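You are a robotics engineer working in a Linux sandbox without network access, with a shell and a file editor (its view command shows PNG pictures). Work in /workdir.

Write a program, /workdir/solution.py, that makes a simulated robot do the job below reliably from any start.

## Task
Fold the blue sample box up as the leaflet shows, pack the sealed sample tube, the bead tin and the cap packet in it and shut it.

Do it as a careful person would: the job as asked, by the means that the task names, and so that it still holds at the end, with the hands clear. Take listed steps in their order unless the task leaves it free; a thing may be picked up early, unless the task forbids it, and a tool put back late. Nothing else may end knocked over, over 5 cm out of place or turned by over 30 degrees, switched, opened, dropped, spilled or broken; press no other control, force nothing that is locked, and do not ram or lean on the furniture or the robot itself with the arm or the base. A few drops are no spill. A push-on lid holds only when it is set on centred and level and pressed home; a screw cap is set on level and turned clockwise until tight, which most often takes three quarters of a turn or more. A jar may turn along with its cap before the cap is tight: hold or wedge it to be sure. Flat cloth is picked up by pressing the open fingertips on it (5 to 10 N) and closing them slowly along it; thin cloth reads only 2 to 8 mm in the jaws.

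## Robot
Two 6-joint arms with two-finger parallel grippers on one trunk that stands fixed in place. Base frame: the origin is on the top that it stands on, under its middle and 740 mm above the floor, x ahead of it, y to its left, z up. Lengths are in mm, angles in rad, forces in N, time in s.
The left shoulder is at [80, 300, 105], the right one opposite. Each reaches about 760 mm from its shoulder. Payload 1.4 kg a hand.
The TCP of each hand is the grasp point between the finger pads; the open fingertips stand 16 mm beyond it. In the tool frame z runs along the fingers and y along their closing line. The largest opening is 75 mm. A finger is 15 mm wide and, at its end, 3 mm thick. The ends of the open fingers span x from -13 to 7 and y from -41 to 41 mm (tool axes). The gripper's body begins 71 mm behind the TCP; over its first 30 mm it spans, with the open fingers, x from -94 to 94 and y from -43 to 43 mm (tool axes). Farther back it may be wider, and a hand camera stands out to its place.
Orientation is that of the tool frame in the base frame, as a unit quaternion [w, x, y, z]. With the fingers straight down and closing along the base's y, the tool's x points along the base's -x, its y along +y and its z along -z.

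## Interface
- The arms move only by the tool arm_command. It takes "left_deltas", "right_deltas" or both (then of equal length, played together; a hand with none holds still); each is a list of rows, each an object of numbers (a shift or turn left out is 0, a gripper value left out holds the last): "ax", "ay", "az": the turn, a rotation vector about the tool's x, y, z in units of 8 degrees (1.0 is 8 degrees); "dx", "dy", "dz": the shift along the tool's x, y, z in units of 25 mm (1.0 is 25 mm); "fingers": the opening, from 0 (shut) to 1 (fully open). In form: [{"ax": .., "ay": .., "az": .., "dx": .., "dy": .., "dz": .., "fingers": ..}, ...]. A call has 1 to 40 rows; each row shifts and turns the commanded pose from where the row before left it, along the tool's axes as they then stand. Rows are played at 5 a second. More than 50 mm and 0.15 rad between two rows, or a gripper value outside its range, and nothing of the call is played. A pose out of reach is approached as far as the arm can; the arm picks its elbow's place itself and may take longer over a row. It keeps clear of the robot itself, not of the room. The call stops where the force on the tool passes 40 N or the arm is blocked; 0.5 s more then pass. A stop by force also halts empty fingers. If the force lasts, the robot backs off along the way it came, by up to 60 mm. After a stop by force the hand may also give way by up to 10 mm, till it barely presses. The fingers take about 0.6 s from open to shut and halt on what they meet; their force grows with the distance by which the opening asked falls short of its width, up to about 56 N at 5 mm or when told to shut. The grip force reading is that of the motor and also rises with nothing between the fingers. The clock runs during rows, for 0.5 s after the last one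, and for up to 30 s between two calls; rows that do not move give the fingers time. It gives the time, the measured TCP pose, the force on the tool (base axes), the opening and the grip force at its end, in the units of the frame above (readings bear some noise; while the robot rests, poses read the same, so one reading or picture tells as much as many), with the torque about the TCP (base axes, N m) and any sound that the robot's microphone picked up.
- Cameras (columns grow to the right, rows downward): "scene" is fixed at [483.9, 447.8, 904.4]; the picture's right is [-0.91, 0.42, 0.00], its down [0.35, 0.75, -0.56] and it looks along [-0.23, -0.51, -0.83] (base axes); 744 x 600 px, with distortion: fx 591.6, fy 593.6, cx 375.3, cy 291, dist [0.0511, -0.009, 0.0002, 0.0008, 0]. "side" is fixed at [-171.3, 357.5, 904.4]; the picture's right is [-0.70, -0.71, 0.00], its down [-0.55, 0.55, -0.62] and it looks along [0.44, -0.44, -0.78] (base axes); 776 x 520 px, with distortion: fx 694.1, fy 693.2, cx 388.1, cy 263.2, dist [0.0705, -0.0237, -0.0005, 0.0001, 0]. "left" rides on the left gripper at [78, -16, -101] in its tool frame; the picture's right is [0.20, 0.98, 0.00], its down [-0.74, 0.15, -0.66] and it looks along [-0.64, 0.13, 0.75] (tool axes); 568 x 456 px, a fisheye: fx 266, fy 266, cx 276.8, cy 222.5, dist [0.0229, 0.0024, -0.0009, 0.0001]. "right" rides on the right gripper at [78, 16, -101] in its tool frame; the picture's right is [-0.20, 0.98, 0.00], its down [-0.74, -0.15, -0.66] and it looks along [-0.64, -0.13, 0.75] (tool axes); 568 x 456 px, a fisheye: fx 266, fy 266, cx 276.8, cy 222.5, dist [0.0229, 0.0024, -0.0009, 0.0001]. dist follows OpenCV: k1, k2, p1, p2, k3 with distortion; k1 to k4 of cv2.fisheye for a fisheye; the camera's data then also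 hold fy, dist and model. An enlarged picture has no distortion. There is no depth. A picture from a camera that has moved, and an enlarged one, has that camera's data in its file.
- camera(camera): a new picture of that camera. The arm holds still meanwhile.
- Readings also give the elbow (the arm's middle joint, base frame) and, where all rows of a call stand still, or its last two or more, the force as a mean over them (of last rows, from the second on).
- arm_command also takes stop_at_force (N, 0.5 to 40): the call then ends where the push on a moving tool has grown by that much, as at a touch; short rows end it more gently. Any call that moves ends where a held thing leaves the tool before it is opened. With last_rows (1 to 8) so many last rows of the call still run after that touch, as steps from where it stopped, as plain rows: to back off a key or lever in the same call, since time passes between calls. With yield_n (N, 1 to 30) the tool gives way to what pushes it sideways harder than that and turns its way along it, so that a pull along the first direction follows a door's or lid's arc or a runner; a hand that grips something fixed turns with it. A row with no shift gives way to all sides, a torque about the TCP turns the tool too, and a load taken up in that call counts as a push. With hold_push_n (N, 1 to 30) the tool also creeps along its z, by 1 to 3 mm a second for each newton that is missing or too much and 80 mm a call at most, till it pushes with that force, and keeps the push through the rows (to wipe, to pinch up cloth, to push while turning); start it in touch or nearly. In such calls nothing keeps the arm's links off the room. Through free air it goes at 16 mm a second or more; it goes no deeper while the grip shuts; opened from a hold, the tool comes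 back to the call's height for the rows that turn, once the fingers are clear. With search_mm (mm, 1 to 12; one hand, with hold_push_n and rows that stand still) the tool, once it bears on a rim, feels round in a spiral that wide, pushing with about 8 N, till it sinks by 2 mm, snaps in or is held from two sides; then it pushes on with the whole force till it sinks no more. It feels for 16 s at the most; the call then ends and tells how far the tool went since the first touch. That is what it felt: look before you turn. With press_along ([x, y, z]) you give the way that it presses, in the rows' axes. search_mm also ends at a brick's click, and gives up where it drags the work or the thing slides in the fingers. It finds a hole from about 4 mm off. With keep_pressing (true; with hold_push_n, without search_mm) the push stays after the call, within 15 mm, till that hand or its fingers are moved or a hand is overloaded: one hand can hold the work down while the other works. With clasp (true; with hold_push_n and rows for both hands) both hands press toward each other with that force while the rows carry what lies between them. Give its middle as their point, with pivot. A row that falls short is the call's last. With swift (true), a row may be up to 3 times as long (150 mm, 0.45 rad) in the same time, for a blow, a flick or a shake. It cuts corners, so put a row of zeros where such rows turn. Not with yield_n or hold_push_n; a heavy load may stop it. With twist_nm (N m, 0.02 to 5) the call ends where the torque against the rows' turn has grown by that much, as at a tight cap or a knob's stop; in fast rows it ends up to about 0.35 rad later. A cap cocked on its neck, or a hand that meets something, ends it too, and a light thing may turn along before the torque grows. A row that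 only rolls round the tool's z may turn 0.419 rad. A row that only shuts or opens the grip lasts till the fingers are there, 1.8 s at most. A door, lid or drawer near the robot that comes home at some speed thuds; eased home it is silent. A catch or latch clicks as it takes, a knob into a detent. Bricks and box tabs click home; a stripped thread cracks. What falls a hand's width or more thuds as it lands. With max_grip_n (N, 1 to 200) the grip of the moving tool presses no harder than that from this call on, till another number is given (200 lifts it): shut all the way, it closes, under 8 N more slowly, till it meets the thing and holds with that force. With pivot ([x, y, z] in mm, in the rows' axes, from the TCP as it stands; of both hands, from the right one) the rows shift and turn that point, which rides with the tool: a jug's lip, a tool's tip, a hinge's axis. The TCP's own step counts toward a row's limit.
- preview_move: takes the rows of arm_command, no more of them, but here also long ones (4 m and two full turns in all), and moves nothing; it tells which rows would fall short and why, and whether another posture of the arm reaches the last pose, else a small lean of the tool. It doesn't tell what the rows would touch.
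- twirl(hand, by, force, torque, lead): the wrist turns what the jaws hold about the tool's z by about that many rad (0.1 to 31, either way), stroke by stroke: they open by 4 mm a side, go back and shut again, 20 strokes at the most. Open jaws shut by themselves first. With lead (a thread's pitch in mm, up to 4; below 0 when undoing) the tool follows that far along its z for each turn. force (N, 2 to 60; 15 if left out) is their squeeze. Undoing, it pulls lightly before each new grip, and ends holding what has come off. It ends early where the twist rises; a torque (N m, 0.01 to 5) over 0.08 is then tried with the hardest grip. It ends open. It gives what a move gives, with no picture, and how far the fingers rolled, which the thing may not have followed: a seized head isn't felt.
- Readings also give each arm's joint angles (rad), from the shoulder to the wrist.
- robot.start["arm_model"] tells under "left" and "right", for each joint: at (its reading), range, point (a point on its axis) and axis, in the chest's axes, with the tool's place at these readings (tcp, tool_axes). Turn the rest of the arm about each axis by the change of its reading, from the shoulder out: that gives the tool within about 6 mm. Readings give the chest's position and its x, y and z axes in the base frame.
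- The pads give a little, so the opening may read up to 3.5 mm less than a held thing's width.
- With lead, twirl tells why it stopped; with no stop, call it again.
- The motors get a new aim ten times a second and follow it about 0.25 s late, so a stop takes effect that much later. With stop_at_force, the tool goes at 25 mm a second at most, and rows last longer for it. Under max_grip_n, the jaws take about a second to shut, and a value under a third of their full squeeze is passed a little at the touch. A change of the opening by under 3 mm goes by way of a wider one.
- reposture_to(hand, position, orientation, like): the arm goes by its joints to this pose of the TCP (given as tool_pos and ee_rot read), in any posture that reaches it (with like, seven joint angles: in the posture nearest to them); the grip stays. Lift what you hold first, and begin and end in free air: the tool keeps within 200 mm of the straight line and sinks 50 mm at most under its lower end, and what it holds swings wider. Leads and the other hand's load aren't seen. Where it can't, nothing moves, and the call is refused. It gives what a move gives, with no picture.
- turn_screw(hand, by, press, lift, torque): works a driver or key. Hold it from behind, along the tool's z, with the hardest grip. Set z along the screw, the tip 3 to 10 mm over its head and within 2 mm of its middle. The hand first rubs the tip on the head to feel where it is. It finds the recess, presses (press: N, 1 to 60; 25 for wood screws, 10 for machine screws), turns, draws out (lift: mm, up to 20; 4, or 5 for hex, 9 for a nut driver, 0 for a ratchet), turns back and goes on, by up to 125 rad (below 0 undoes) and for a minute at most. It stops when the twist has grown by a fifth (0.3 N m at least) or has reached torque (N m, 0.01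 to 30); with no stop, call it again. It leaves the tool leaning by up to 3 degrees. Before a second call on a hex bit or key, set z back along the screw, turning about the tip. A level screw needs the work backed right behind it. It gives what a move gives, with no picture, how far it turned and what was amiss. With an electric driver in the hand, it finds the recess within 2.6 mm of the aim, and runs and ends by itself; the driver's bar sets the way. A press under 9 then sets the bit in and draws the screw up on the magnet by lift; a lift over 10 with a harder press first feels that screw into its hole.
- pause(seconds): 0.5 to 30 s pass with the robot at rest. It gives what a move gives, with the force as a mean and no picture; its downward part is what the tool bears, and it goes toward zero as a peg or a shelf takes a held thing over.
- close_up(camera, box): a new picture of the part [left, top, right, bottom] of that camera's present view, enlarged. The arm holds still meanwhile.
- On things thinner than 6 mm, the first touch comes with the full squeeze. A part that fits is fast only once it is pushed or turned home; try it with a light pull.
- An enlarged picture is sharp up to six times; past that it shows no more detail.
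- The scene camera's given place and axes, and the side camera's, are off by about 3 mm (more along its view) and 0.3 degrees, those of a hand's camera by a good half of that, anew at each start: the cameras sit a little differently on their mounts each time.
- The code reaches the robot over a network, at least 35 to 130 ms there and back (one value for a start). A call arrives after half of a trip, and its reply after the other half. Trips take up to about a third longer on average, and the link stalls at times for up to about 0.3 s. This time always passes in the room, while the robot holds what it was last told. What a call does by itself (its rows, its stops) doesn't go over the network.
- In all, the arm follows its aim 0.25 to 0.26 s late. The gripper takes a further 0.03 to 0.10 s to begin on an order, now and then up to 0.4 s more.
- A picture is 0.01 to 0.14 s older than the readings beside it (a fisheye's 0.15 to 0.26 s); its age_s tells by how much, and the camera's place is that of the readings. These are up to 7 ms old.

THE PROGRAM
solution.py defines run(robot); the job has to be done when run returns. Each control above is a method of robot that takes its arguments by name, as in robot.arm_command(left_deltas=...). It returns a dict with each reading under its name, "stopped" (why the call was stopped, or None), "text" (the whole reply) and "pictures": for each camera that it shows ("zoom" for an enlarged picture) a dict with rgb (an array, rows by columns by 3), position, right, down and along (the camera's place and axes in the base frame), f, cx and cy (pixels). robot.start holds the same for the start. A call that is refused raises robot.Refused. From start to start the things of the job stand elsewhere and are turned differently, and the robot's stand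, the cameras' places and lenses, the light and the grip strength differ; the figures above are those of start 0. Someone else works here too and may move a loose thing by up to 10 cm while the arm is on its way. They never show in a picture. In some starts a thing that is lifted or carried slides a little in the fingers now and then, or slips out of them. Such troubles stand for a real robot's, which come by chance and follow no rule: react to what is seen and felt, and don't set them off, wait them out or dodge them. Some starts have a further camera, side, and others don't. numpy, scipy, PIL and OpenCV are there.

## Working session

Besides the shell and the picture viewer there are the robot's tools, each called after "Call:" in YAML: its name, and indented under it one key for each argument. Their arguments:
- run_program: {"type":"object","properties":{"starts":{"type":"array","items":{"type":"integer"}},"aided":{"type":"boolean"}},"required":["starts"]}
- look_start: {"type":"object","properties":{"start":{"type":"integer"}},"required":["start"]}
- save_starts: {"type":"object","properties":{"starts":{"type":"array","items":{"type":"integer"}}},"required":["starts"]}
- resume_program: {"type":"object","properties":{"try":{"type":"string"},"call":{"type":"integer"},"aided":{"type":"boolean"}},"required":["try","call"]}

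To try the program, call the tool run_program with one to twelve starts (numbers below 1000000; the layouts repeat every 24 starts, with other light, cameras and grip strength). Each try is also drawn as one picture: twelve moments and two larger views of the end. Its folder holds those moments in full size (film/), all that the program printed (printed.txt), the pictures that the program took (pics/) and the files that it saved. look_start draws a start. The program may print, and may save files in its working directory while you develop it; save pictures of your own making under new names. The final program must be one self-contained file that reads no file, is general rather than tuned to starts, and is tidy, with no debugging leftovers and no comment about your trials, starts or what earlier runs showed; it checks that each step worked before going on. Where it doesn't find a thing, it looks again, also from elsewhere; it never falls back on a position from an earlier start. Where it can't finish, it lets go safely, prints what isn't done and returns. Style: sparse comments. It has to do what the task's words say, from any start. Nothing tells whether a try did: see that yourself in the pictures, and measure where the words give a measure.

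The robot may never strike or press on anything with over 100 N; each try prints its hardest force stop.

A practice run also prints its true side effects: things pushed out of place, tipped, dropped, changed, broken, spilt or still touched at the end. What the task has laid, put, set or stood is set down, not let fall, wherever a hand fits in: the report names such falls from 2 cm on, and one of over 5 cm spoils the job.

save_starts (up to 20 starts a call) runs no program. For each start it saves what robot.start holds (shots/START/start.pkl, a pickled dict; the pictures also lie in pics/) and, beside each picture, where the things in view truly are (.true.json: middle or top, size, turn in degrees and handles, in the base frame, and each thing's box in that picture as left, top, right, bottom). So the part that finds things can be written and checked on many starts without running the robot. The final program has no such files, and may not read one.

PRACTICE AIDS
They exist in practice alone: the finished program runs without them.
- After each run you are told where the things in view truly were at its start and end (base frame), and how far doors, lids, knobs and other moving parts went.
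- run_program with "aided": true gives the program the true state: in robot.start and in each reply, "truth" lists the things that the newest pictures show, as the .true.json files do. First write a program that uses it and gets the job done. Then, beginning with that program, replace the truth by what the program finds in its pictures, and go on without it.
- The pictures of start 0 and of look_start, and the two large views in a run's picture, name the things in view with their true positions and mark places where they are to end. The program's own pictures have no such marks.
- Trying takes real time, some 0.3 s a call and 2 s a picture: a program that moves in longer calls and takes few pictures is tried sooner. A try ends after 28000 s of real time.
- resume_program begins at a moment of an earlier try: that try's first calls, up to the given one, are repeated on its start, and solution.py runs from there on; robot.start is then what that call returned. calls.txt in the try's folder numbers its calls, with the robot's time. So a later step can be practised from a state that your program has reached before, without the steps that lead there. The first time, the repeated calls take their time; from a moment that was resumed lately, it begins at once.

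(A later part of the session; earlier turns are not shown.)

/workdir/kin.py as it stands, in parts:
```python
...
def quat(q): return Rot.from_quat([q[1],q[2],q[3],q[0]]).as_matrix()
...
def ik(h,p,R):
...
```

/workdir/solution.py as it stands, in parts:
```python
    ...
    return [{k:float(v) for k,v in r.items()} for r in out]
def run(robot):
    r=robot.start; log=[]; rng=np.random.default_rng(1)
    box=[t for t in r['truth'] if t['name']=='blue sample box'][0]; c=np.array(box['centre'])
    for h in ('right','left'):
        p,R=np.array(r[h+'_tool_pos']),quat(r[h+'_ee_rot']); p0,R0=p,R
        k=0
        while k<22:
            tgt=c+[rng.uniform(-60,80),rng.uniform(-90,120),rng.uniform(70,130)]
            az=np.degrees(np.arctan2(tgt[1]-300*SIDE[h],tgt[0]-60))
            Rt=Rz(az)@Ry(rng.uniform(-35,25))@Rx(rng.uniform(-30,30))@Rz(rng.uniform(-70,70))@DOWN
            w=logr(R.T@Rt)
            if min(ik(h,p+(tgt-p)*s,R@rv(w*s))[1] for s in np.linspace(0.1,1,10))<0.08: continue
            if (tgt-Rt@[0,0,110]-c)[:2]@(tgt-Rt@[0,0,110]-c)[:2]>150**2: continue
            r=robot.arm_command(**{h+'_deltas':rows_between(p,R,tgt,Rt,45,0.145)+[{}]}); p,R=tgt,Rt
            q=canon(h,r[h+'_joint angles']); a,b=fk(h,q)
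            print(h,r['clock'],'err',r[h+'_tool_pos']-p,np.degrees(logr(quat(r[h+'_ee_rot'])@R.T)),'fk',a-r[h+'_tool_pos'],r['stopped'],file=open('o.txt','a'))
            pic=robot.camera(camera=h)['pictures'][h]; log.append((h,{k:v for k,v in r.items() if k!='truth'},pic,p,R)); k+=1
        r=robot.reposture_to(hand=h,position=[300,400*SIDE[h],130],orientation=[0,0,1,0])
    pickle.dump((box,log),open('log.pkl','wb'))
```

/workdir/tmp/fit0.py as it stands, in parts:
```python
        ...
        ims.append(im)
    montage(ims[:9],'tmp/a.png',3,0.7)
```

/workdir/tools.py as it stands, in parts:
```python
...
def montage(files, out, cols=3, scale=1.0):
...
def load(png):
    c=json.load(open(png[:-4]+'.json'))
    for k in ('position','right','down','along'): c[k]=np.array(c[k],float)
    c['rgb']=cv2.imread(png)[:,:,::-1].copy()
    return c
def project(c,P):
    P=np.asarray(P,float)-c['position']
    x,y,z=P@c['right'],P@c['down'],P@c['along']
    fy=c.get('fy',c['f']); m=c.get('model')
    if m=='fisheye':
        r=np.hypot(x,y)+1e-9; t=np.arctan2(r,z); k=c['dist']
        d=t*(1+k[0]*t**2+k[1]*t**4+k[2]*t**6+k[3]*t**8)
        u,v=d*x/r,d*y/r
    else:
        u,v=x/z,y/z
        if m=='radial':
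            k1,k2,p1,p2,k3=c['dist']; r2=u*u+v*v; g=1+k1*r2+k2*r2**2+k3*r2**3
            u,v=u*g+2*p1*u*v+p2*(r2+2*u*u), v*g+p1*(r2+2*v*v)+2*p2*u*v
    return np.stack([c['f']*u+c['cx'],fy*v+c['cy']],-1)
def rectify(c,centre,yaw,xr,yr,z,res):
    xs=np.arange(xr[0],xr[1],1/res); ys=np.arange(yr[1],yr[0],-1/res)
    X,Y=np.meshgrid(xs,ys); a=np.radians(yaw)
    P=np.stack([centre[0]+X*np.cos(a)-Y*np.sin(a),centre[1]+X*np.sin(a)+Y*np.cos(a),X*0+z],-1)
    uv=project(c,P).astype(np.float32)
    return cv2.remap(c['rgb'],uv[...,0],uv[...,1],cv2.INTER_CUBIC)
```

```bash
cd /workdir; cat kin.py > solution.py; python3 - <<'E'
s=open('/workdir/tools.py').read()
i=s.index('def project'); j=s.index('def rectify')
open('/workdir/solution.py','a').write(s[i:j]+'''
def run(robot):
    r=robot.start; h='right'; cam=r['pictures']['scene']; log=[]
    p=np.array([420,-120,170.])
    v=cam['position']-p; v/=np.linalg.norm(v)
    z=np.array([0,0,-1.]); z=z-v*(v@z); z/=np.linalg.norm(z)
    for name,R in (('x',np.stack([-v,np.cross(z,-v),z],1)),('y',np.stack([np.cross(-v,z),-v,z],1)),('y2',np.stack([np.cross(v,z),v,z],1))):
        q,m=ik(h,p,R); print(name,q,m)
        if m<0: continue
        o=Rot.from_matrix(R).as_quat()
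        r=robot.reposture_to(hand=h,position=p.tolist(),orientation=[o[3],o[0],o[1],o[2]])
        for f in (1,0):
            r=robot.arm_command(right_deltas=[{'fingers':f},{}])
            for c,s in ((p-R[:,2]*80,110),(p-R[:,2]*30,50)):
                u=project(cam,c); pic=robot.close_up(camera='scene',box=[int(u[0]-s*1.24),int(u[1]-s),int(u[0]+s*1.24),int(u[1]+s)])['pictures']['zoom']
                log.append((name,f,s,pic,np.array(r[h+'_tool_pos']),quat(r[h+'_ee_rot']),r[h+'_opening']))
    pickle.dump(log,open('log.pkl','wb'))
''')
E
```

```text
(no output)
```

Call:
run_program:
  starts: [12]

```text
start 12: the program ran to its end; ended at 13 s after 21 calls; force stops 0; side effects: none; picture: runs/007_start12/film.png
truly, at the start (base frame, mm): blue sample box middle [309.0, -206.0, 2.0], turned -172.0 degrees; sealed sample tube middle [333.0, 35.0, 21.0], turned 164.0 degrees; blue sample box inside top [309.0, -208.0, 3.0], turned -172.0 degrees; bead tin middle [399.0, 116.0, 18.0], turned 164.0 degrees; cap packet middle [318.0, 139.0, 18.0], turned 168.0 degrees; blue sample box left back ear middle [424.0, -281.0, 2.0], turned to 0.0 degrees (shut 90.0, open 0.0); blue sample box back wall middle [322.0, -296.0, 2.0], turned to -0.0 degrees (shut 90.0, open 0.0); blue sample box left lid wing middle [427.0, -370.0, 2.0], turned to 0.0 degrees (shut 90.0, open 0.0); blue sample box lid middle [335.0, -381.0, 2.0], turned to 0.0 degrees (shut 90.0, open 0.0); blue sample box left side middle [411.0, -192.0, 2.0], turned to 0.0 degrees (shut 90.0, open 0.0); blue sample box lid flap middle [346.0, -461.0, 2.0], turned to 0.0 degrees (shut 90.0, open 0.0); blue sample box right back ear middle [220.0, -311.0, 2.0], turned to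 0.0 degrees (shut 90.0, open 0.0); blue sample box right lid wing middle [243.0, -397.0, 2.0], turned to 0.0 degrees (shut 90.0, open 0.0); blue sample box left front ear middle [398.0, -100.0, 2.0], turned to -0.0 degrees (shut 90.0, open 0.0); blue sample box right side middle [207.0, -221.0, 2.0], turned to 0.0 degrees (shut 90.0, open 0.0); blue sample box front wall middle [296.0, -117.0, 2.0], turned to -0.0 degrees (shut 90.0, open 0.0)
truly, at the end (base frame, mm): blue sample box middle [309.0, -206.0, 2.0], turned -172.0 degrees; sealed sample tube middle [333.0, 35.0, 21.0], turned 164.0 degrees; blue sample box inside top [309.0, -208.0, 3.0], turned -172.0 degrees; bead tin middle [399.0, 116.0, 18.0], turned 164.0 degrees; cap packet middle [318.0, 139.0, 18.0], turned 168.0 degrees; blue sample box left front ear middle [398.0, -100.0, 2.0], turned to -0.0 degrees (shut 90.0, open 0.0); blue sample box left side middle [411.0, -192.0, 2.0], turned to 0.0 degrees (shut 90.0, open 0.0); blue sample box front wall middle [296.0, -117.0, 2.0], turned to -0.0 degrees (shut 90.0, open 0.0); blue sample box wall top middle [293.0, -92.0, 2.0], turned to -0.0 degrees (shut 90.0, open 0.0); blue sample box inner wall middle [289.0, -68.0, 2.0], turned to 0.0 degrees (shut 90.0, open 0.0); blue sample box left back ear middle [424.0, -281.0, 2.0], turned to 0.0 degrees (shut 90.0, open 0.0); sample board middle [346.0, 84.0, 7.0], turned 164.0 degrees; blue sample box back wall middle [322.0, -296.0, 2.0], turned to -0.0 degrees (shut 90.0, open 0.0); blue sample box right front ear middle [194.0, -130.0, 2.0], turned to -0.0 degrees (shut 90.0, open 0.0); blue sample box right side middle [207.0, -221.0, 2.0], turned to 0.0 degrees (shut 90.0, open 0.0); blue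 sample box left lid wing middle [427.0, -370.0, 2.0], turned to 0.0 degrees (shut 90.0, open 0.0)
truly, parts that move: blue sample box left back ear turns from 90 (shut) to 0 (open) degrees: 0 at the start, 0 to 0 on the way, 0 at the end; blue sample box back wall turns from 90 (shut) to 0 (open) degrees: -0 at the start, -0 to -0 on the way, -0 at the end; blue sample box left lid wing turns from 90 (shut) to 0 (open) degrees: 0 at the start, 0 to 0 on the way, 0 at the end; blue sample box lid turns from 90 (shut) to 0 (open) degrees: 0 at the start, 0 to 0 on the way, 0 at the end; blue sample box left side turns from 90 (shut) to 0 (open) degrees: 0 at the start, 0 to 0 on the way, 0 at the end; blue sample box lid flap turns from 90 (shut) to 0 (open) degrees: 0 at the start, 0 to 0 on the way, 0 at the end; blue sample box right back ear turns from 90 (shut) to 0 (open) degrees: 0 at the start, 0 to 0 on the way, 0 at the end; blue sample box right lid wing turns from 90 (shut) to 0 (open) degrees: 0 at the start, 0 to 0 on the way, 0 at the end
x [ 0.4  0.2  1.5  1.  -0.2 -0.4] 0.5456609784400157
y [ 0.5 -0.   1.8  0.9 -0.2 -1.9] 0.13462723905065554
y2 [ 0.2  0.2  1.6  0.9 -0.3  1. ] 0.5962810091861781
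```

```bash
cd /workdir; python3 - <<'E'
from tools import *
from kin import *
log=pickle.load(open('runs/007_start12/log.pkl','rb')); ims=[]
for name,f,s,c,p,R,o in log:
    if (name,f,s) not in [('x',1,110),('y2',1,110),('x',0,50),('y2',0,50),('y',0,110),('x',0,110)]: continue
    res=2.4 if s==110 else 5.5; H=130 if s==110 else 57
    a=np.arange(-H,H,1/res); z=np.arange(35-2*H,35,1/res) if s==110 else np.arange(25-2*H,25,1/res)
    A,Z=np.meshgrid(a,z); ax=R[:,1] if name=='x' else R[:,0]; off=0 if name=='x' else -25
    P=p+(A+off)[...,None]*ax+Z[...,None]*R[:,2]; uv=project(c,P).astype(np.float32)
    im=cv2.remap(c['rgb'],uv[...,0],uv[...,1],cv2.INTER_CUBIC)[...,::-1]; im=(255*(im/255.)**0.6).astype(np.uint8)
    st=20 if s==110 else 10
    for t in range(-200,200,st):
        x=int((t-off+H)*res); y=int((t-z[0])*res)
        cv2.line(im,(x,0),(x,8),(0,0,255)); cv2.putText(im,str(t),(x-12,20),0,0.35,(0,0,255))
        cv2.line(im,(0,y),(8,y),(0,0,255)); cv2.putText(im,str(t),(10,y+4),0,0.35,(0,0,255))
    cv2.putText(im,f'view along {name} open {o}',(50,40),0,0.5,(0,0,255)); ims.append(im)
montage(ims,'tmp/a.png',3)
E
```

```text
(no output)
```

View /workdir/tmp/a.png

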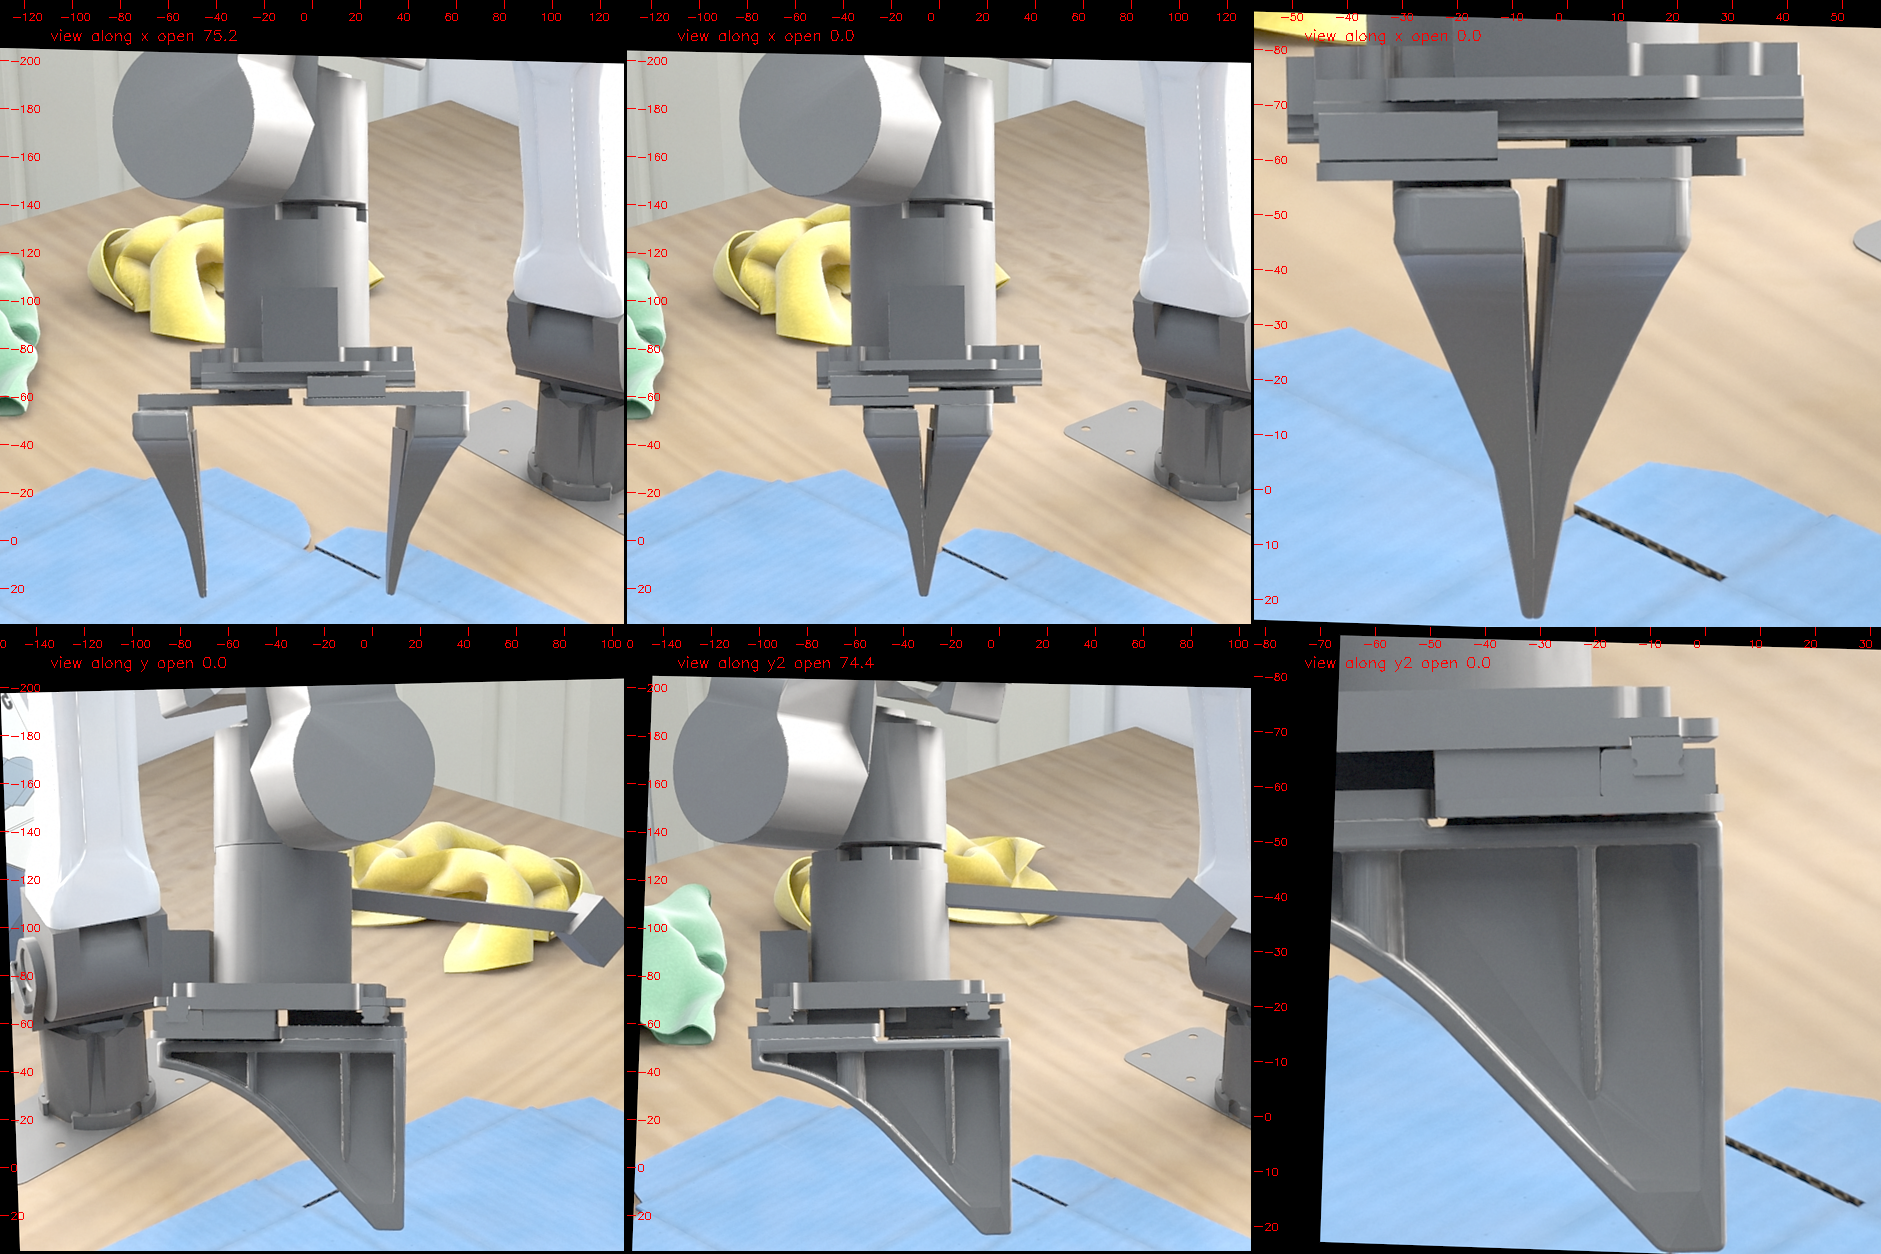

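```bash
cd /workdir; mkdir -p src; cat > src/a_kin.py <<'E'
"""Folds the blue sample box, packs the tube, the tin and the packet, and shuts it."""
import cv2
import numpy as np
from scipy.ndimage import map_coordinates
from scipy.spatial import ConvexHull
from scipy.spatial.transform import Rotation

X, Y, Z = np.eye(3)
DOWN = np.diag([-1.0, 1.0, -1.0])


class Trouble(Exception):
    """A step that could not be done."""


def vec(*v):
    return np.array(v, float)


def unit(v):
    return v / np.linalg.norm(v, axis=-1, keepdims=True)


def exp(w):
    return cv2.Rodrigues(np.asarray(w, float))[0]


def log(R):
    return Rotation.from_matrix(R).as_rotvec()


def turn(axis, degrees):
    return exp(axis * np.radians(degrees))


def from_quat(q):
    return Rotation.from_quat([q[1], q[2], q[3], q[0]]).as_matrix()


def wrap(degrees):
    return (degrees + 180) % 360 - 180


def sind(a):
    return np.sin(np.radians(a))


def cosd(a):
    return np.cos(np.radians(a))


# ---------------------------------------------------------------- the arms

SIGN = {"left": 1, "right": -1}
UPPER, FORE, BEND, WRIST = 264.0, 252.23, 0.2402, 74.0
WRIST_TO_TIP = vec(44.0, 0, 182.3)
TIP = 16.0
JOINT_LOW = vec(-2.583, -1.536, 0.035, -1.536, -1.536, -2.059)
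JOINT_HIGH = vec(2.583, 2.059, 3.054, 1.536, 1.536, 2.059)


def chain(hand, q):
    """Joint points, joint axes, and the place and axes of the fingertips."""
    yaw = exp(Z * q[0])
    pitch = q[1:4].sum()
    foot = vec(60, 300 * SIGN[hand], 105)
    shoulder = foot + 20 * yaw[:, 0]
    points = [foot, shoulder]
    for length, a in ((UPPER, q[1]), (FORE, q[1] + q[2] - BEND), (WRIST, pitch)):
        points.append(points[-1] + length * (yaw @ vec(np.sin(a), 0, np.cos(a))))
    wrist = yaw @ exp(Y * pitch)
    R = wrist @ exp(X * q[4]) @ exp(Z * q[5])
    axes = [Z, yaw[:, 1], yaw[:, 1], yaw[:, 1], wrist[:, 0], R[:, 2]]
    return np.array(points + points[-1:]), np.array(axes), points[-1] + R @ WRIST_TO_TIP, R


def joints_for(hand, p, R):
    """Joint angles for a fingertip pose, and how far they are inside their limits."""
    w = p - R @ WRIST_TO_TIP - vec(60, 300 * SIGN[hand], 105)
    yaw = np.arctan2(w[1], w[0])
    M = exp(-Z * yaw) @ R
    pitch = np.arctan2(M[0, 2], M[2, 2]) % (2 * np.pi)
    x, z = np.hypot(w[0], w[1]) - 20 - WRIST * np.sin(pitch), w[2] - WRIST * np.cos(pitch)
    c = (x * x + z * z - UPPER ** 2 - FORE ** 2) / (2 * UPPER * FORE)
    elbow = np.arccos(np.clip(c, -1, 1))
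    lift = np.arctan2(x, z) - np.arctan2(FORE * np.sin(elbow), UPPER + FORE * np.cos(elbow))
    q = vec(yaw, lift, elbow + BEND, pitch - lift - elbow - BEND,
            -np.arcsin(np.clip(M[1, 2], -1, 1)), np.arctan2(M[1, 0], M[1, 1]))
    return q, min((q - JOINT_LOW).min(), (JOINT_HIGH - q).min(), 2 * (1 - c))


def weight_torques(hand, q):
    points, axes, _, R = chain(hand, q)
    masses = ((1.47, points[1:3].mean(0), 2), (0.98, points[2:4].mean(0), 3),
              (0.87, points[4], 5), (0.6, points[4] + R @ vec(10, 0, 70), 6))
    torque = np.zeros(6)
    for kg, at, count in masses:
        d, a = at - points[:count], axes[:count]
        torque[:count] += 0.00981 * kg * (d[:, 0] * a[:, 1] - d[:, 1] * a[:, 0])
    return torque


class Solid:
    """A convex body, given by its corners."""

    def __init__(self, corners):
        hull = ConvexHull(corners)
        self.corners = np.asarray(corners, float)[hull.vertices]
        self.planes = np.unique(hull.equations.round(5), axis=0)

    def hides(self, eye, points, margin=0.0):
        a = self.planes[:, :3] @ eye + self.planes[:, 3] - margin
        b = points @ self.planes[:, :3].T + self.planes[:, 3] - margin
        t = a / np.where(np.abs(a - b) < 1e-9, 1e-9, a - b)
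        enter = np.where((a > 0) & (b <= 0), t, 0).max(1)
        leave = np.where((a <= 0) & (b > 0), t, 1).min(1)
        return (enter < leave) & ~((a > 0) & (b > 0)).any(1)

    def distance(self, points):
        return (points @ self.planes[:, :3].T + self.planes[:, 3]).max(1)


def block(x, y, z):
    return Solid([(a, b, c) for a in x for b in y for c in z])


def finger_slab(side, *levels):
    return Solid([(x, side * y, z) for z, back, thick in levels for x in (back, 6) for y in (0, thick)])


FINGER = {s: [finger_slab(s, (0, -5, 2), (-26, -30, 7.5)), finger_slab(s, (-26, -30, 7.5), (-50, -55, 19)),
              finger_slab(s, (-50, -55, 19), (-66, -94, 27), (-80, -94, 27))] for s in (1, -1)}
PALM = [block((-94, 6), (-47, 47), (-103, -80)), block((-94, -14), (-30, 30), (-210, -103))]
LENS = {h: block((62, 94), (-16 * s - 16, -16 * s + 16), (-133, -101)) for h, s in SIGN.items()}


def gripper_parts(hand, p, R, opening):
    parts = [(solid, p + R[:, 1] * s * opening / 2, R) for s in (1, -1) for solid in FINGER[s]]
    return parts + [(solid, p, R) for solid in PALM + [LENS[hand]]]
E
cat > src/b_box.py <<'E'


# ---------------------------------------------------------------- the box
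# Box frame: origin under the middle of the floor panel, y toward the lid. Panels are drawn flat.

CARD = 3.1


def mirrored(half):
    return half + [(-x, y) for x, y in half[::-1]]


def panel_table():
    table = {
        "floor": (None, None, None, mirrored([(81.5, 69), (81.5, -69)])),
        "front": ("floor", (0, -69), -X, mirrored([(81.5, -69), (82.3, -75), (82.3, -112.2)])),
        "rim": ("front", (0, -112.2), -X, mirrored([(78, -112.2), (78, -118.9)])),
        "inner": ("rim", (0, -118.9), -X, mirrored([(78, -118.9), (75, -159), (62, -159), (60, -162),
                                                     (29.5, -162), (27.5, -159)])),
        "back": ("floor", (0, 69), X, mirrored([(81, 112), (81, 69)])),
        "lid": ("back", (0, 112), X, mirrored([(77, 240), (77, 112)])),
        "flap": ("lid", (0, 240), X, mirrored([(60, 272.5), (71, 240)])),
    }
    for s, tag in ((1, "+"), (-1, "-")):
        for name, parent, pivot, axis, outline in (
                ("side", "floor", (81.5, 0), -Y * s, [(81.5, 65.7), (123.8, 65.7), (123.8, -65.7), (81.5, -65.7)]),
                ("fore", "side" + tag, (0, -65.7), -X,
                 [(84, -65.7), (122, -65.7), (122, -101), (112, -121), (84, -121)]),
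                ("hind", "side" + tag, (0, 65.7), X, [(84, 115.2), (112, 115.2), (122, 96), (122, 65.7), (84, 65.7)]),
                ("wing", "lid", (77, 0), -Y * s, [(77, 231.5), (111.3, 218), (111.3, 155), (103, 139.5),
                                                  (95, 127.5), (88, 120.5), (83, 118), (77, 117)])):
            table[name + tag] = (parent, (s * pivot[0], pivot[1]), axis, [(s * x, y) for x, y in outline[::s]])
    return table


PANELS = panel_table()
NAMES = list(PANELS)
HINGES = NAMES[1:]
SLABS = {n: Solid([(x, y, z) for x, y in PANELS[n][3] for z in (0, CARD)]) for n in NAMES}
SLOTS = [[(x - 18, -64.7), (x + 18, -64.7), (x + 18, -60), (x - 18, -60)] for x in (-44.5, 44.5)]


def carried_by(name):
    return [] if name == "floor" else carried_by(PANELS[name][0]) + [name]


CARRIES = np.array([[h in carried_by(n) for h in HINGES] for n in NAMES])


def cut_edges(step=3.5):
    """Points along the card's cut edges: panel number, flat place and outward direction."""
    found = []
    outlines = [(n, PANELS[n][3], 1) for n in NAMES] + [("floor", slot[::-1], -1) for slot in SLOTS]
    for name, outline, way in outlines:
        for a, b in zip(outline, outline[1:] + outline[:1]):
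            a, b = vec(*a, CARD / 2), vec(*b, CARD / 2)
            length = np.linalg.norm(b - a)
            if length < 7:
                continue
            out = way * np.cross(Z, (b - a) / length)
            for t in np.linspace(2.5, length - 2.5, max(2, int(length / step))):
                p = a + (b - a) * t / length
                if all(SLABS[n].distance((p + 0.8 * out)[None])[0] > 0 for n in NAMES if n != name):
                    found.append((NAMES.index(name), p, out))
    return tuple(np.array(column) for column in zip(*found))


EDGE_PANEL, EDGE_POINT, EDGE_OUT = cut_edges()


def panel_frames(place, angles):
    """For each panel the rotation and shift that take its flat drawing to the room."""
    frames = {"floor": (turn(Z, place[2]), vec(place[0], place[1], 0))}
    for name, angle in zip(HINGES, angles):
        parent, pivot, axis, _ = PANELS[name]
        R, t = frames[parent]
        pivot, F = vec(*pivot, CARD / 2), turn(axis, angle)
        frames[name] = R @ F, t + R @ (pivot - F @ pivot)
    return frames


# ---------------------------------------------------------------- cameras

def project(pic, eye, axes, points):
    x, y, z = np.moveaxis((points - eye) @ axes, -1, 0)
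    if pic.get("model") == "fisheye":
        r = np.hypot(x, y) + 1e-9
        t = np.arctan2(r, z)
        d = t * (1 + sum(k * t ** (2 * i + 2) for i, k in enumerate(pic["dist"]))) / r
        u, v = d * x, d * y
    else:
        z = np.maximum(z, 1.0)
        u, v = x / z, y / z
        if pic.get("model") == "radial":
            k1, k2, p1, p2, k3 = pic["dist"]
            r2 = np.minimum(u * u + v * v, 1.5)
            g = 1 + k1 * r2 + k2 * r2 ** 2 + k3 * r2 ** 3
            u, v = u * g + 2 * p1 * u * v + p2 * (r2 + 2 * u * u), v * g + p1 * (r2 + 2 * v * v) + 2 * p2 * u * v
    return np.stack([pic["f"] * u + pic["cx"], pic.get("fy", pic["f"]) * v + pic["cy"]], -1)


def given_pose(pic):
    U, _, V = np.linalg.svd(np.stack([pic["right"], pic["down"], pic["along"]], 1))
    return np.asarray(pic["position"], float), U @ V


def blueness(rgb):
    im = rgb.astype(np.float32)
    return im[..., 2] - im[..., 0]


def sample(image, uv, outside=np.nan):
    return map_coordinates(image, [uv[..., 1], uv[..., 0]], order=1, cval=outside)


def table_grid(x, y, z, step):
    gx, gy = np.meshgrid(np.arange(*x, step), np.arange(*y, step))
    return np.stack([gx, gy, np.full(gx.shape, float(z))], -1)


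def seen_from_above(pic, eye, axes, grid):
    uv = project(pic, eye, axes, grid).astype(np.float32)
    return cv2.remap(pic["rgb"], uv[..., 0], uv[..., 1], cv2.INTER_LINEAR)


def card_and_wood(rgb):
    r, g, b = np.moveaxis(rgb.astype(np.float32), -1, 0)
    tint = (b - r) / (b + r + 20)
    return (tint > 0.14) & (b > 1.08 * g), (tint < -0.08) & (r > g)


def find_blank(views):
    """Best place of the flat blank in pictures given as (picture, eye, axes); and its match from 0 to 1."""
    step, half = 4.0, 72
    grid = table_grid((-330, 700), (-680, 680), CARD, step)
    votes = np.zeros((2,) + grid.shape[:2], bool)
    for view in views:
        votes |= np.array(card_and_wood(seen_from_above(*view, grid)))
    field = (votes[0] * 1.0 - (votes[1] & ~votes[0]) * 1.5).astype(np.float32)
    best = (-np.inf,)
    for yaw in range(-180, 180, 3):
        shape = np.zeros((2 * half + 1, 2 * half + 1), np.uint8)
        for name in NAMES:
            outline = np.array(PANELS[name][3]) @ turn(Z, yaw)[:2, :2].T / step + half
            cv2.fillPoly(shape, [np.round(outline * 16).astype(np.int32)], 1, shift=4)
        _, score, _, at = cv2.minMaxLoc(cv2.matchTemplate(field, shape.astype(np.float32), cv2.TM_CCORR))
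        best = max(best, (score / shape.sum(), *grid[at[1] + half, at[0] + half, :2], yaw))
    return vec(*best[1:]), best[0]
E
cat > src/c_belief.py <<'E'


# ---------------------------------------------------------------- what the robot believes

MOUNT_AT = {"left": vec(77.69, -16.12, -100.89 - TIP), "right": vec(77.61, 16.09, -100.18 - TIP)}
MOUNT_AXES = {h: given_pose({"position": 0, "right": vec(0.2027 * s, 0.9793, 0), "down": vec(-0.7384, 0.1527 * s, -0.6568),
                             "along": vec(-0.6432, 0.1332 * s, 0.754)})[1] for h, s in SIGN.items()}
SAG = vec(0, 0.08, 0.05, 0.65, 0.5, 0)
PLAY = 0.13


class Belief:
    """One Kalman filter over the errors of arms and cameras, the box's place and its fold angles.

    Angles are in degrees. The measurements are the card's cut edges in any picture.
    """

    def __init__(self):
        self.at, spread = {}, []
        blocks = [("place", [30, 30, 6]), ("folds", [0.05] * len(HINGES))]
        for h in SIGN:
            blocks += [((h, "zero"), [1.5, 1.2, 1.2, 3, 3, 4]), ((h, "play"), [PLAY] * 6), ((h, "foot"), [7, 7, 5]),
                       ((h, "mount"), [2, 2, 2, 0.25, 0.25, 0.25]), ((h, "sag"), [1e-3, 0.06, 0.1, 0.3, 0.3, 1e-3])]
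        blocks += [(c, [5, 5, 5, 0.4, 0.4, 0.4]) for c in ("scene", "side")]
        for key, values in blocks:
            self.at[key] = slice(len(spread), len(spread) + len(values))
            spread += values
        self.x, self.P = np.zeros(len(spread)), np.diag(np.square(spread))
        self.grippers = {}

    def __getitem__(self, key):
        if key in HINGES:
            return self.x[self.at["folds"].start + HINGES.index(key)]
        return self.x[self.at[key]]

    def indices(self, key):
        if key in HINGES:
            return np.array([self.at["folds"].start + HINGES.index(key)])
        return np.arange(len(self.x))[self.at[key]]

    def assume(self, key, value, spread):
        i = self.indices(key)
        self.x[i], self.P[i], self.P[:, i] = value, 0, 0
        self.P[i, i] = np.square(spread)

    def loosen(self, key, spread):
        i = self.indices(key)
        self.P[i, i] += np.square(spread)

    def spread(self, key):
        i = self.indices(key)
        return np.sqrt(self.P[i, i])

    def joint_error(self, hand, q):
        sag = (SAG + self[hand, "sag"]) * weight_torques(hand, q)
        return np.radians(self[hand, "zero"] + self[hand, "play"] + sag)

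    def true_chain(self, hand, p, R):
        q = joints_for(hand, p, R)[0]
        points, axes, p, R = chain(hand, q + self.joint_error(hand, q))
        return points + self[hand, "foot"], axes, p + self[hand, "foot"], R

    def reading_for(self, hand, p, R):
        q = joints_for(hand, p - self[hand, "foot"], R)[0]
        q = q - self.joint_error(hand, q - self.joint_error(hand, q))
        return chain(hand, q)[2:]

    def frames(self):
        return panel_frames(self["place"], self["folds"])

    def camera(self, pic):
        """The camera's true place and axes, and how each error moves it: (state index, point, turn, shift)."""
        name, none = pic["camera"], np.zeros(3)
        eye, axes = given_pose(pic)
        if name not in SIGN:
            e, i = self[name], self.indices(name)
            eye = eye + e[:3]
            motions = [(i[k], eye, none, d) for k, d in enumerate(np.eye(3))]
            motions += [(i[3 + k], eye, np.radians(d), none) for k, d in enumerate(np.eye(3))]
            return eye, exp(np.radians(e[3:])) @ axes, motions
        R = axes @ MOUNT_AXES[name].T
        p = eye - R @ MOUNT_AT[name]
        torque = weight_torques(name, joints_for(name, p, R)[0])
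        points, joint_axes, p, R = self.true_chain(name, p, R)
        e, i = self[name, "mount"], self.indices((name, "mount"))
        eye = p + R @ (MOUNT_AT[name] + e[:3])
        motions = [(i[k], eye, none, R[:, k]) for k in range(3)]
        motions += [(i[3 + k], eye, np.radians(R[:, k]), none) for k in range(3)]
        motions += [(j, eye, none, d) for j, d in zip(self.indices((name, "foot")), np.eye(3))]
        for key, gain in (("zero", np.ones(6)), ("play", np.ones(6)), ("sag", torque)):
            motions += [(j, points[k], np.radians(joint_axes[k]) * gain[k], none)
                        for k, j in enumerate(self.indices((name, key)))]
        return eye, R @ exp(np.radians(e[3:])) @ MOUNT_AXES[name], motions

    def view(self, pic):
        return (pic, *self.camera(pic)[:2])

    def robot_hides(self, pic, eye, points):
        hidden = np.zeros(len(points), bool)
        rays = points - eye
        for hand, (p, R, opening) in pic["grippers"].items():
            joints, _, p, R = self.true_chain(hand, p, R)
            own = hand == pic["camera"]
            for solid, at, axes in gripper_parts(hand, p, R, opening)[:-1 if own else None]:
                hidden |= solid.hides((eye - at) @ axes, (points - at) @ axes, 2.5 if own else 4)
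            for a, b in zip([joints[0] - 80 * Z, *joints[1:4]], joints[1:5]):
                for c in np.linspace(a, b, 7):
                    t = np.clip(rays @ (c - eye) / (rays * rays).sum(1), 0, 1)
                    hidden |= np.linalg.norm(eye + t[:, None] * rays - c, axis=1) < 42
        return hidden

    def edges(self, frames, eye, chosen):
        """Where the chosen edge points lie on the face that the camera sees, with outward and lengthwise directions."""
        R = np.array([frames[n][0] for n in NAMES])[EDGE_PANEL[chosen]]
        t = np.array([frames[n][1] for n in NAMES])[EDGE_PANEL[chosen]]
        middle = np.einsum("nij,nj->ni", R, EDGE_POINT[chosen]) + t
        out = np.einsum("nij,nj->ni", R, EDGE_OUT[chosen])
        facing = (unit(eye - middle) * R[:, :, 2]).sum(1)
        points = middle + R[:, :, 2] * (np.sign(facing) * CARD / 2)[:, None]
        return points, out, np.cross(R[:, :, 2], out), np.abs(facing)

    def visible_edges(self, pic, frames, eye, axes, chosen):
        points, out, along, facing = self.edges(frames, eye, chosen)
        uv = project(pic, eye, axes, points)
        height, width = pic["rgb"].shape[:2]
        good = (facing > 0.17) & (uv > 4).all(1) & (uv < [width - 5, height - 5]).all(1)
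        if pic.get("model") == "fisheye":
            good &= np.linalg.norm(uv - [pic["cx"], pic["cy"]], axis=1) < 1.09 * pic["f"]
        probes = points - 1.2 * out
        probes += unit(eye - probes) * 1.0
        for name in NAMES:
            R, t = frames[name]
            good[good] = ~SLABS[name].hides((eye - t) @ R, (probes[good] - t) @ R)
        chosen, points, out, along, uv = chosen[good], points[good], out[good], along[good], uv[good]
        tangent = unit(project(pic, eye, axes, points + along) - uv)
        normal = np.stack([-tangent[:, 1], tangent[:, 0]], 1)
        normal *= np.sign(((project(pic, eye, axes, points + out) - uv) * normal).sum(1))[:, None]
        return chosen, points, uv, normal

    def jacobian(self, pic, frames, eye, axes, motions, points, uv, normal, panels):
        g = np.stack([((project(pic, eye, axes, points + 0.1 * d) - uv) * normal).sum(1) * 10 for d in np.eye(3)], 1)
        moment = np.cross(points, g)
        J = np.zeros((len(points), len(self.x)))
        for i, at, w, v in motions:
            J[:, i] = -(moment @ w + g @ (v - np.cross(w, at)))
        i = self.indices("place")
        J[:, i[:2]] = g[:, :2]
        J[:, i[2]] = np.radians(moment[:, 2] - g @ np.cross(Z, frames["floor"][1]))
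        for k, (name, i) in enumerate(zip(HINGES, self.indices("folds"))):
            R, t = frames[name]
            w, at = np.radians(R @ PANELS[name][2]), R @ vec(*PANELS[name][1], CARD / 2) + t
            J[:, i] = (moment @ w - g @ np.cross(w, at)) * CARRIES[panels, k]
        return J

    @staticmethod
    def prepare(pic):
        if "blue" not in pic:
            blue = cv2.GaussianBlur(blueness(pic["rgb"]), (0, 0), 0.8)
            card = card_and_wood(pic["rgb"])[0]
            pic["blue"] = blue / max(25.0, float(np.median(blue[card])) if card.sum() > 200 else 70.0)
        return pic["blue"]

    def strongest_edges(self, pic, uv, normal, reach):
        offsets = np.arange(-reach - 1.5, reach + 1.6, 0.5)
        profile = sample(self.prepare(pic), uv[:, None] + normal[:, None] * offsets[None, :, None])
        drop = np.nan_to_num((profile[:, :-4] - profile[:, 4:]) * (profile[:, :-4] > 0.25))
        offsets, rows = offsets[2:-2], np.arange(len(uv))
        k = (np.minimum(drop, 0.5 + 0.1 * drop) * (1 - 0.3 * np.abs(offsets) / reach)).argmax(1)
        for _ in range(3):
            k = k.clip(1, len(offsets) - 2)
            k = k + np.stack([drop[rows, k - 1], drop[rows, k], drop[rows, k + 1]]).argmax(0) - 1
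        k = k.clip(1, len(offsets) - 2)
        a, b, c = drop[rows, k - 1], drop[rows, k], drop[rows, k + 1]
        return offsets[k] + 0.5 * np.clip(0.5 * (a - c) / np.minimum(a - 2 * b + c, -1e-6), -1, 1), b > 0.22

    def fit(self, pics, mean):
        """Moves the state onto the edges. Returns the information gained, and per picture the points seen and matched."""
        prior = np.linalg.inv(self.P + 1e-9 * np.eye(len(self.x)))
        cap, everything = np.inf, np.arange(len(EDGE_PANEL))
        free = [everything[~self.robot_hides(pic, eye, self.edges(self.frames(), eye, everything)[0])]
                for pic, eye, _ in map(self.view, pics)]
        for stage in range(12):
            frames, found, widest = self.frames(), [], 0
            for pic, candidates in zip(pics, free):
                eye, axes, motions = self.camera(pic)
                chosen, points, uv, normal = self.visible_edges(pic, frames, eye, axes, candidates)
                if len(chosen) < 8:
                    found.append((chosen, np.zeros((0, len(self.x))), np.zeros(0), np.zeros(0, bool), 1))
                    continue
                J = self.jacobian(pic, frames, eye, axes, motions, points, uv, normal, EDGE_PANEL[chosen])
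                doubt = np.percentile(np.sqrt(((J @ self.P) * J).sum(1)), 90)
                reach = np.clip(min(2 * doubt, 40) * 0.62 ** stage, 2.5, cap)
                widest = max(widest, reach)
                found.append((chosen, J, *self.strongest_edges(pic, uv, normal, reach), max(0.5, reach / 6)))
            step, start = np.zeros(len(self.x)), self.x - mean
            for inner in range(5):
                gain, pull = np.zeros_like(prior), np.zeros(len(self.x))
                for _, J, miss, good, scale in found:
                    scale = scale * (3 if inner == 0 else 1)
                    w = good / (1 + ((miss - J @ step) / scale) ** 2) / (2.5 * scale) ** 2
                    gain += J.T @ (J * w[:, None])
                    pull += J.T @ (miss * w)
                step = np.linalg.solve(prior + gain, pull - prior @ start)
            self.x = self.x + step
            if widest <= 2.5 and max(np.abs(J @ step).max(initial=0) for _, J, *_ in found) < 0.6:
                break
        tally = [(chosen[:len(miss)], good & (np.abs(miss - J @ step) < 1.2)) for chosen, J, miss, good, _ in found]
        return np.linalg.inv(prior + gain), tally

    def update(self, pics, tries=1):
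        """Learns from the pictures. Returns for each panel how many edge points were in view and how many matched."""
        mean, best = self.x.copy(), None
        root = np.linalg.cholesky(self.P + 1e-9 * np.eye(len(mean)))
        random = np.random.default_rng(0)
        for attempt in range(tries):
            self.x = mean + (root @ random.normal(size=len(mean)) if attempt else 0)
            P, tally = self.fit(pics, mean)
            chosen, matched = (np.concatenate(column) for column in zip(*tally))
            counts = np.array([np.bincount(EDGE_PANEL[c], minlength=len(NAMES)) for c in (chosen, chosen[matched])])
            if best is None or counts[1].sum() > best[0][1].sum():
                best = counts, self.x, P
            if counts[1].sum() > 0.7 * counts[0].sum() > 40:
                break
        counts, x, P = best
        trusted = counts[1].sum() > max(25, 0.35 * counts[0].sum())
        self.x, self.P = (x, (P + P.T) / 2) if trusted else (mean, self.P)
        return {n: counts[:, k] * [1, trusted] for k, n in enumerate(NAMES)}
E
cat > build.sh <<'E'
#!/bin/bash
# usage: build.sh exp/file.py   (development build)
cd /workdir; cat src/[a-y]_*.py dev.py $1 > solution.py; python3 -m py_compile solution.py
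E
chmod +x build.sh; mkdir -p exp; touch dev.py
cat > tmp/t1.py <<'E'
import sys,pickle,glob,json,time; sys.path.insert(0,'/workdir')
exec(''.join(open(f).read() for f in sorted(glob.glob('/workdir/src/[a-c]_*.py'))))
np.set_printoptions(precision=1,suppress=True,linewidth=200)
def grips(r): return {h:(np.array(r[h+'_tool_pos'])+from_quat(r[h+'_ee_rot'])[:,2]*TIP,from_quat(r[h+'_ee_rot']),r[h+'_opening']) for h in SIGN}
if __name__=='__main__':
  for i in range(24):
    d=pickle.load(open(f'shots/{i}/start.pkl','rb')); T={}
    for f in glob.glob(f'shots/{i}/pics/*.true.json'):
        for t in json.load(open(f))['things']: T[t['name']]=t
    b=Belief(); pic=dict(d['pictures']['scene'],camera='scene',grippers=grips(d)); t=time.time()
    place,sc=find_blank([b.view(pic)]); t1=time.time(); b.assume('place',place,[12,12,3]); c=b.update([pic]); tb=T['blue sample box']
    print(i,place,round(sc,2),b['place']-[*tb['centre'][:2],tb['yaw']],sum(c.values()),round(t1-t,2),round(time.time()-t1,2))
  for run in ('runs/006_start7',):
    box,lg=pickle.load(open(run+'/log.pkl','rb')); b=Belief(); b.assume('place',[*box['centre'][:2],box['yaw']],[3,3,.5])
    for k,(h,r,pic,p,R) in enumerate(lg):
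        if k%22>11: continue
        pic=dict(pic,camera=h,grippers=grips(r)); t=time.time(); b.assume((h,'play'),0,PLAY)
        def rel():
            p,R=b.true_chain(h,*pic['grippers'][h][:2])[2:]; F=b.frames()['floor']; return (p-F[1])@F[0]
        a=rel(); c=b.update([pic],4); print(h,sum(c.values()),rel()-a,b[h,'zero'],b[h,'foot'],b[h,'mount'][:3],round(time.time()-t,2))
E
python3 tmp/t1.py
```

```text
0 [ 222. -204.  177.] 0.95 [-1.7  0.2  0.1] [507 477] 0.27 0.07
1 [250. 212.  15.] 0.9 [ 2.8 -5.3  0.3] [447 415] 0.28 0.09
2 [ 282. -236.   81.] 0.76 [ -4.1 -13.2   0.3] [263 231] 0.31 0.06
3 [ 70. 156. -93.] 0.83 [-3.2 -0.  -0.5] [497 398] 0.27 0.05
4 [ 70. 140. -90.] 0.78 [ -2.9 -10.    0.1] [515 395] 0.21 0.06
5 [ 242. -156.   96.] 0.77 [11.6  2.5  0.1] [349 248] 0.21 0.05
6 [ 198. -128.  168.] 0.88 [ -0.9 -14.5  -0.1] [356 308] 0.21 0.05
7 [ 234. -136.  150.] 0.94 [-0.9  2.6 -0.3] [486 472] 0.21 0.06
8 [ 230. -240.  123.] 0.93 [ 1.4 -9.6  0.2] [472 422] 0.22 0.06
9 [ 254. -184. -177.] 0.94 [-9.2 20.8 -0.6] [482 428] 0.22 0.06
10 [ 246. -172.  153.] 0.95 [-1.6  9.2  0.2] [465 394] 0.23 0.05
11 [ 294. -232.  159.] 0.89 [-0.8  6.3 -0.8] [471 440] 0.21 0.05
12 [ 314. -204. -171.] 0.96 [10.1  8.5  0.4] [488 406] 0.24 0.06
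13 [ 194. -176.  105.] 0.96 [ 2.6  3.3 -0.4] [482 436] 0.24 0.05
14 [ 194. -192.   -3.] 0.93 [ 2.   7.1 -0.6] [470 401] 0.21 0.05
15 [ 298. -240. -141.] 0.93 [ 5.  10.4  0.5] [447 342] 0.24 0.05
16 [ 178. -108. -177.] 0.83 [17.6 -2.7  0.9] [440 325] 0.25 0.06
17 [ 218. -200. -153.] 0.91 [-0.1 -4.5  0.2] [337 330] 0.32 0.07
18 [166. -76.  84.] 0.71 [ 0.3  4.4 -0. ] [478 352] 0.29 0.08
19 [ 214. -188.  108.] 0.94 [ 6.3  2.8 -0.4] [483 457] 0.28 0.05
20 [ 222. -244. -141.] 0.91 [1.2 7.7 0.1] [464 395] 0.22 0.05
21 [ 230. -148.  123.] 0.9 [ 5.2  6.4 -0.1] [485 459] 0.24 0.05
22 [ 278. -216.  153.] 0.93 [6.4 8.6 0.3] [494 460] 0.22 0.06
23 [ 218. -120.   75.] 0.86 [13.4 -0.2  0.5] [515 369] 0.3 0.07
right [259 249] [-4.5 -0.4 -3.3] [ 0.3  0.7 -0.3  1.7  1.7 -0.6] [5.9 3.3 1.8] [-0.6 -0.1  0. ] 0.09
right [296 271] [-3.8  3.6  2.3] [ 0.4 -0.3  0.2  2.3  1.8 -0.3] [9.1 2.6 1.6] [-1.   0.4  1.8] 0.05
right [331 309] [-0.   1.  -1.7] [ 0.5 -0.3  0.3  2.4  1.7 -0.4] [9.4 2.5 0.9] [-1.6  0.7  1.6] 0.04
right [179 175] [-0.9  0.9  0.5] [ 0.4 -0.3  0.6  2.1  1.8 -0.5] [9.5 2.7 2.5] [-1.5  1.2  1.8] 0.04
right [302 280] [-0.6 -1.4 -0.4] [ 0.4 -0.4  0.7  2.   1.7 -0.4] [9.8 2.9 2.3] [-1.6  1.   1.2] 0.03
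right [302 282] [-0.5 -0.4 -0.3] [ 0.4 -0.4  0.8  1.9  1.7 -0.4] [10.2  3.1  2.3] [-1.3  1.1  0.9] 0.04
right [287 277] [ 0.9 -0.7 -0.2] [ 0.4 -0.4  0.9  1.9  1.7 -0.5] [10.2  3.4  2.4] [-1.3  1.3  0.8] 0.04
right [348 343] [-0.9 -0.4 -0.6] [ 0.3 -0.4  0.8  1.9  1.7 -0.5] [10.3  3.3  1.7] [-1.5  1.4  0.5] 0.03
right [217 202] [-0.5 -0.7  1.8] [ 0.4 -0.5  0.7  2.1  1.7 -0.4] [10.2  3.2  1.4] [-1.5  1.1  1.1] 0.04
right [189 188] [0.4 0.8 0.1] [ 0.4 -0.5  0.8  2.2  1.7 -0.4] [10.4  3.2  1.1] [-1.7  1.   0.9] 0.03
right [229 226] [ 0.  -1.3  0.1] [ 0.4 -0.6  0.9  2.   1.7 -0.4] [10.6  3.3  1.1] [-1.6  1.   0.6] 0.03
right [240 233] [-0.2 -0.8  0.2] [ 0.5 -0.7  0.9  2.1  1.8 -0.3] [10.7  3.3  0.6] [-1.6  1.   0.4] 0.03
left [390 346] [ -2.9 -20.8  -4.9] [ 1.5  0.9  0.2  3.2 -1.6 -0.7] [ 5.7 -3.8  1. ] [-0.4  0.4 -0. ] 0.06
left [323 313] [-1.  -1.8  2.4] [ 1.3  0.5  0.6  3.6 -1.6 -1.1] [ 8.9 -5.  -0.7] [-1.3 -0.8 -1. ] 0.03
left [271 252] [-0.6  1.   1.2] [ 1.1  0.6  0.6  3.6 -1.6 -1.3] [ 9.8 -4.7 -0.5] [-1.  -0.5 -0.6] 0.03
left [330 319] [3.7 0.8 2.9] [ 0.7  0.3  0.4  4.2 -1.7 -1.7] [ 9.9 -3.1 -1.1] [-3.1  1.3  1.9] 0.04
left [333 308] [-1.6  1.5  0.9] [ 0.6  0.4  0.2  4.4 -1.5 -1.7] [10.9 -3.5 -1.1] [-2.   0.9  2.5] 0.03
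left [312 296] [-0.6  0.1  0.1] [ 0.5  0.5 -0.1  4.7 -1.5 -1.8] [11.4 -2.8 -2.3] [-2.2  0.5  2.6] 0.03
left [260 251] [ 0.3 -0.9 -0.4] [ 0.6  0.4 -0.3  4.9 -1.5 -1.8] [11.1 -2.9 -3.5] [-2.2  0.7  2.5] 0.03
left [229 225] [ 0.4 -1.1 -1.2] [ 0.6  0.4 -0.5  5.  -1.5 -1.7] [11.  -2.7 -3.6] [-2.2  0.5  2.6] 0.03
left [260 252] [-0.1 -0.9  1. ] [ 0.6  0.3 -0.3  4.8 -1.5 -1.7] [11.3 -2.7 -3.2] [-2.3  0.4  2.4] 0.03
left [365 336] [-0.3  0.2 -0.6] [ 0.6  0.2 -0.3  4.9 -1.5 -1.7] [11.4 -2.9 -4.3] [-2.6  0.3  2.3] 0.03
left [201 194] [ 0.5 -1.1  0.4] [ 0.6  0.2 -0.3  5.  -1.5 -1.7] [11.3 -2.8 -4.4] [-2.9  0.5  2.5] 0.03
left [254 243] [0.4 0.8 0.1] [ 0.6  0.2 -0.3  5.  -1.5 -1.7] [11.3 -2.8 -4.4] [-2.9  0.5  2.6] 0.03
```

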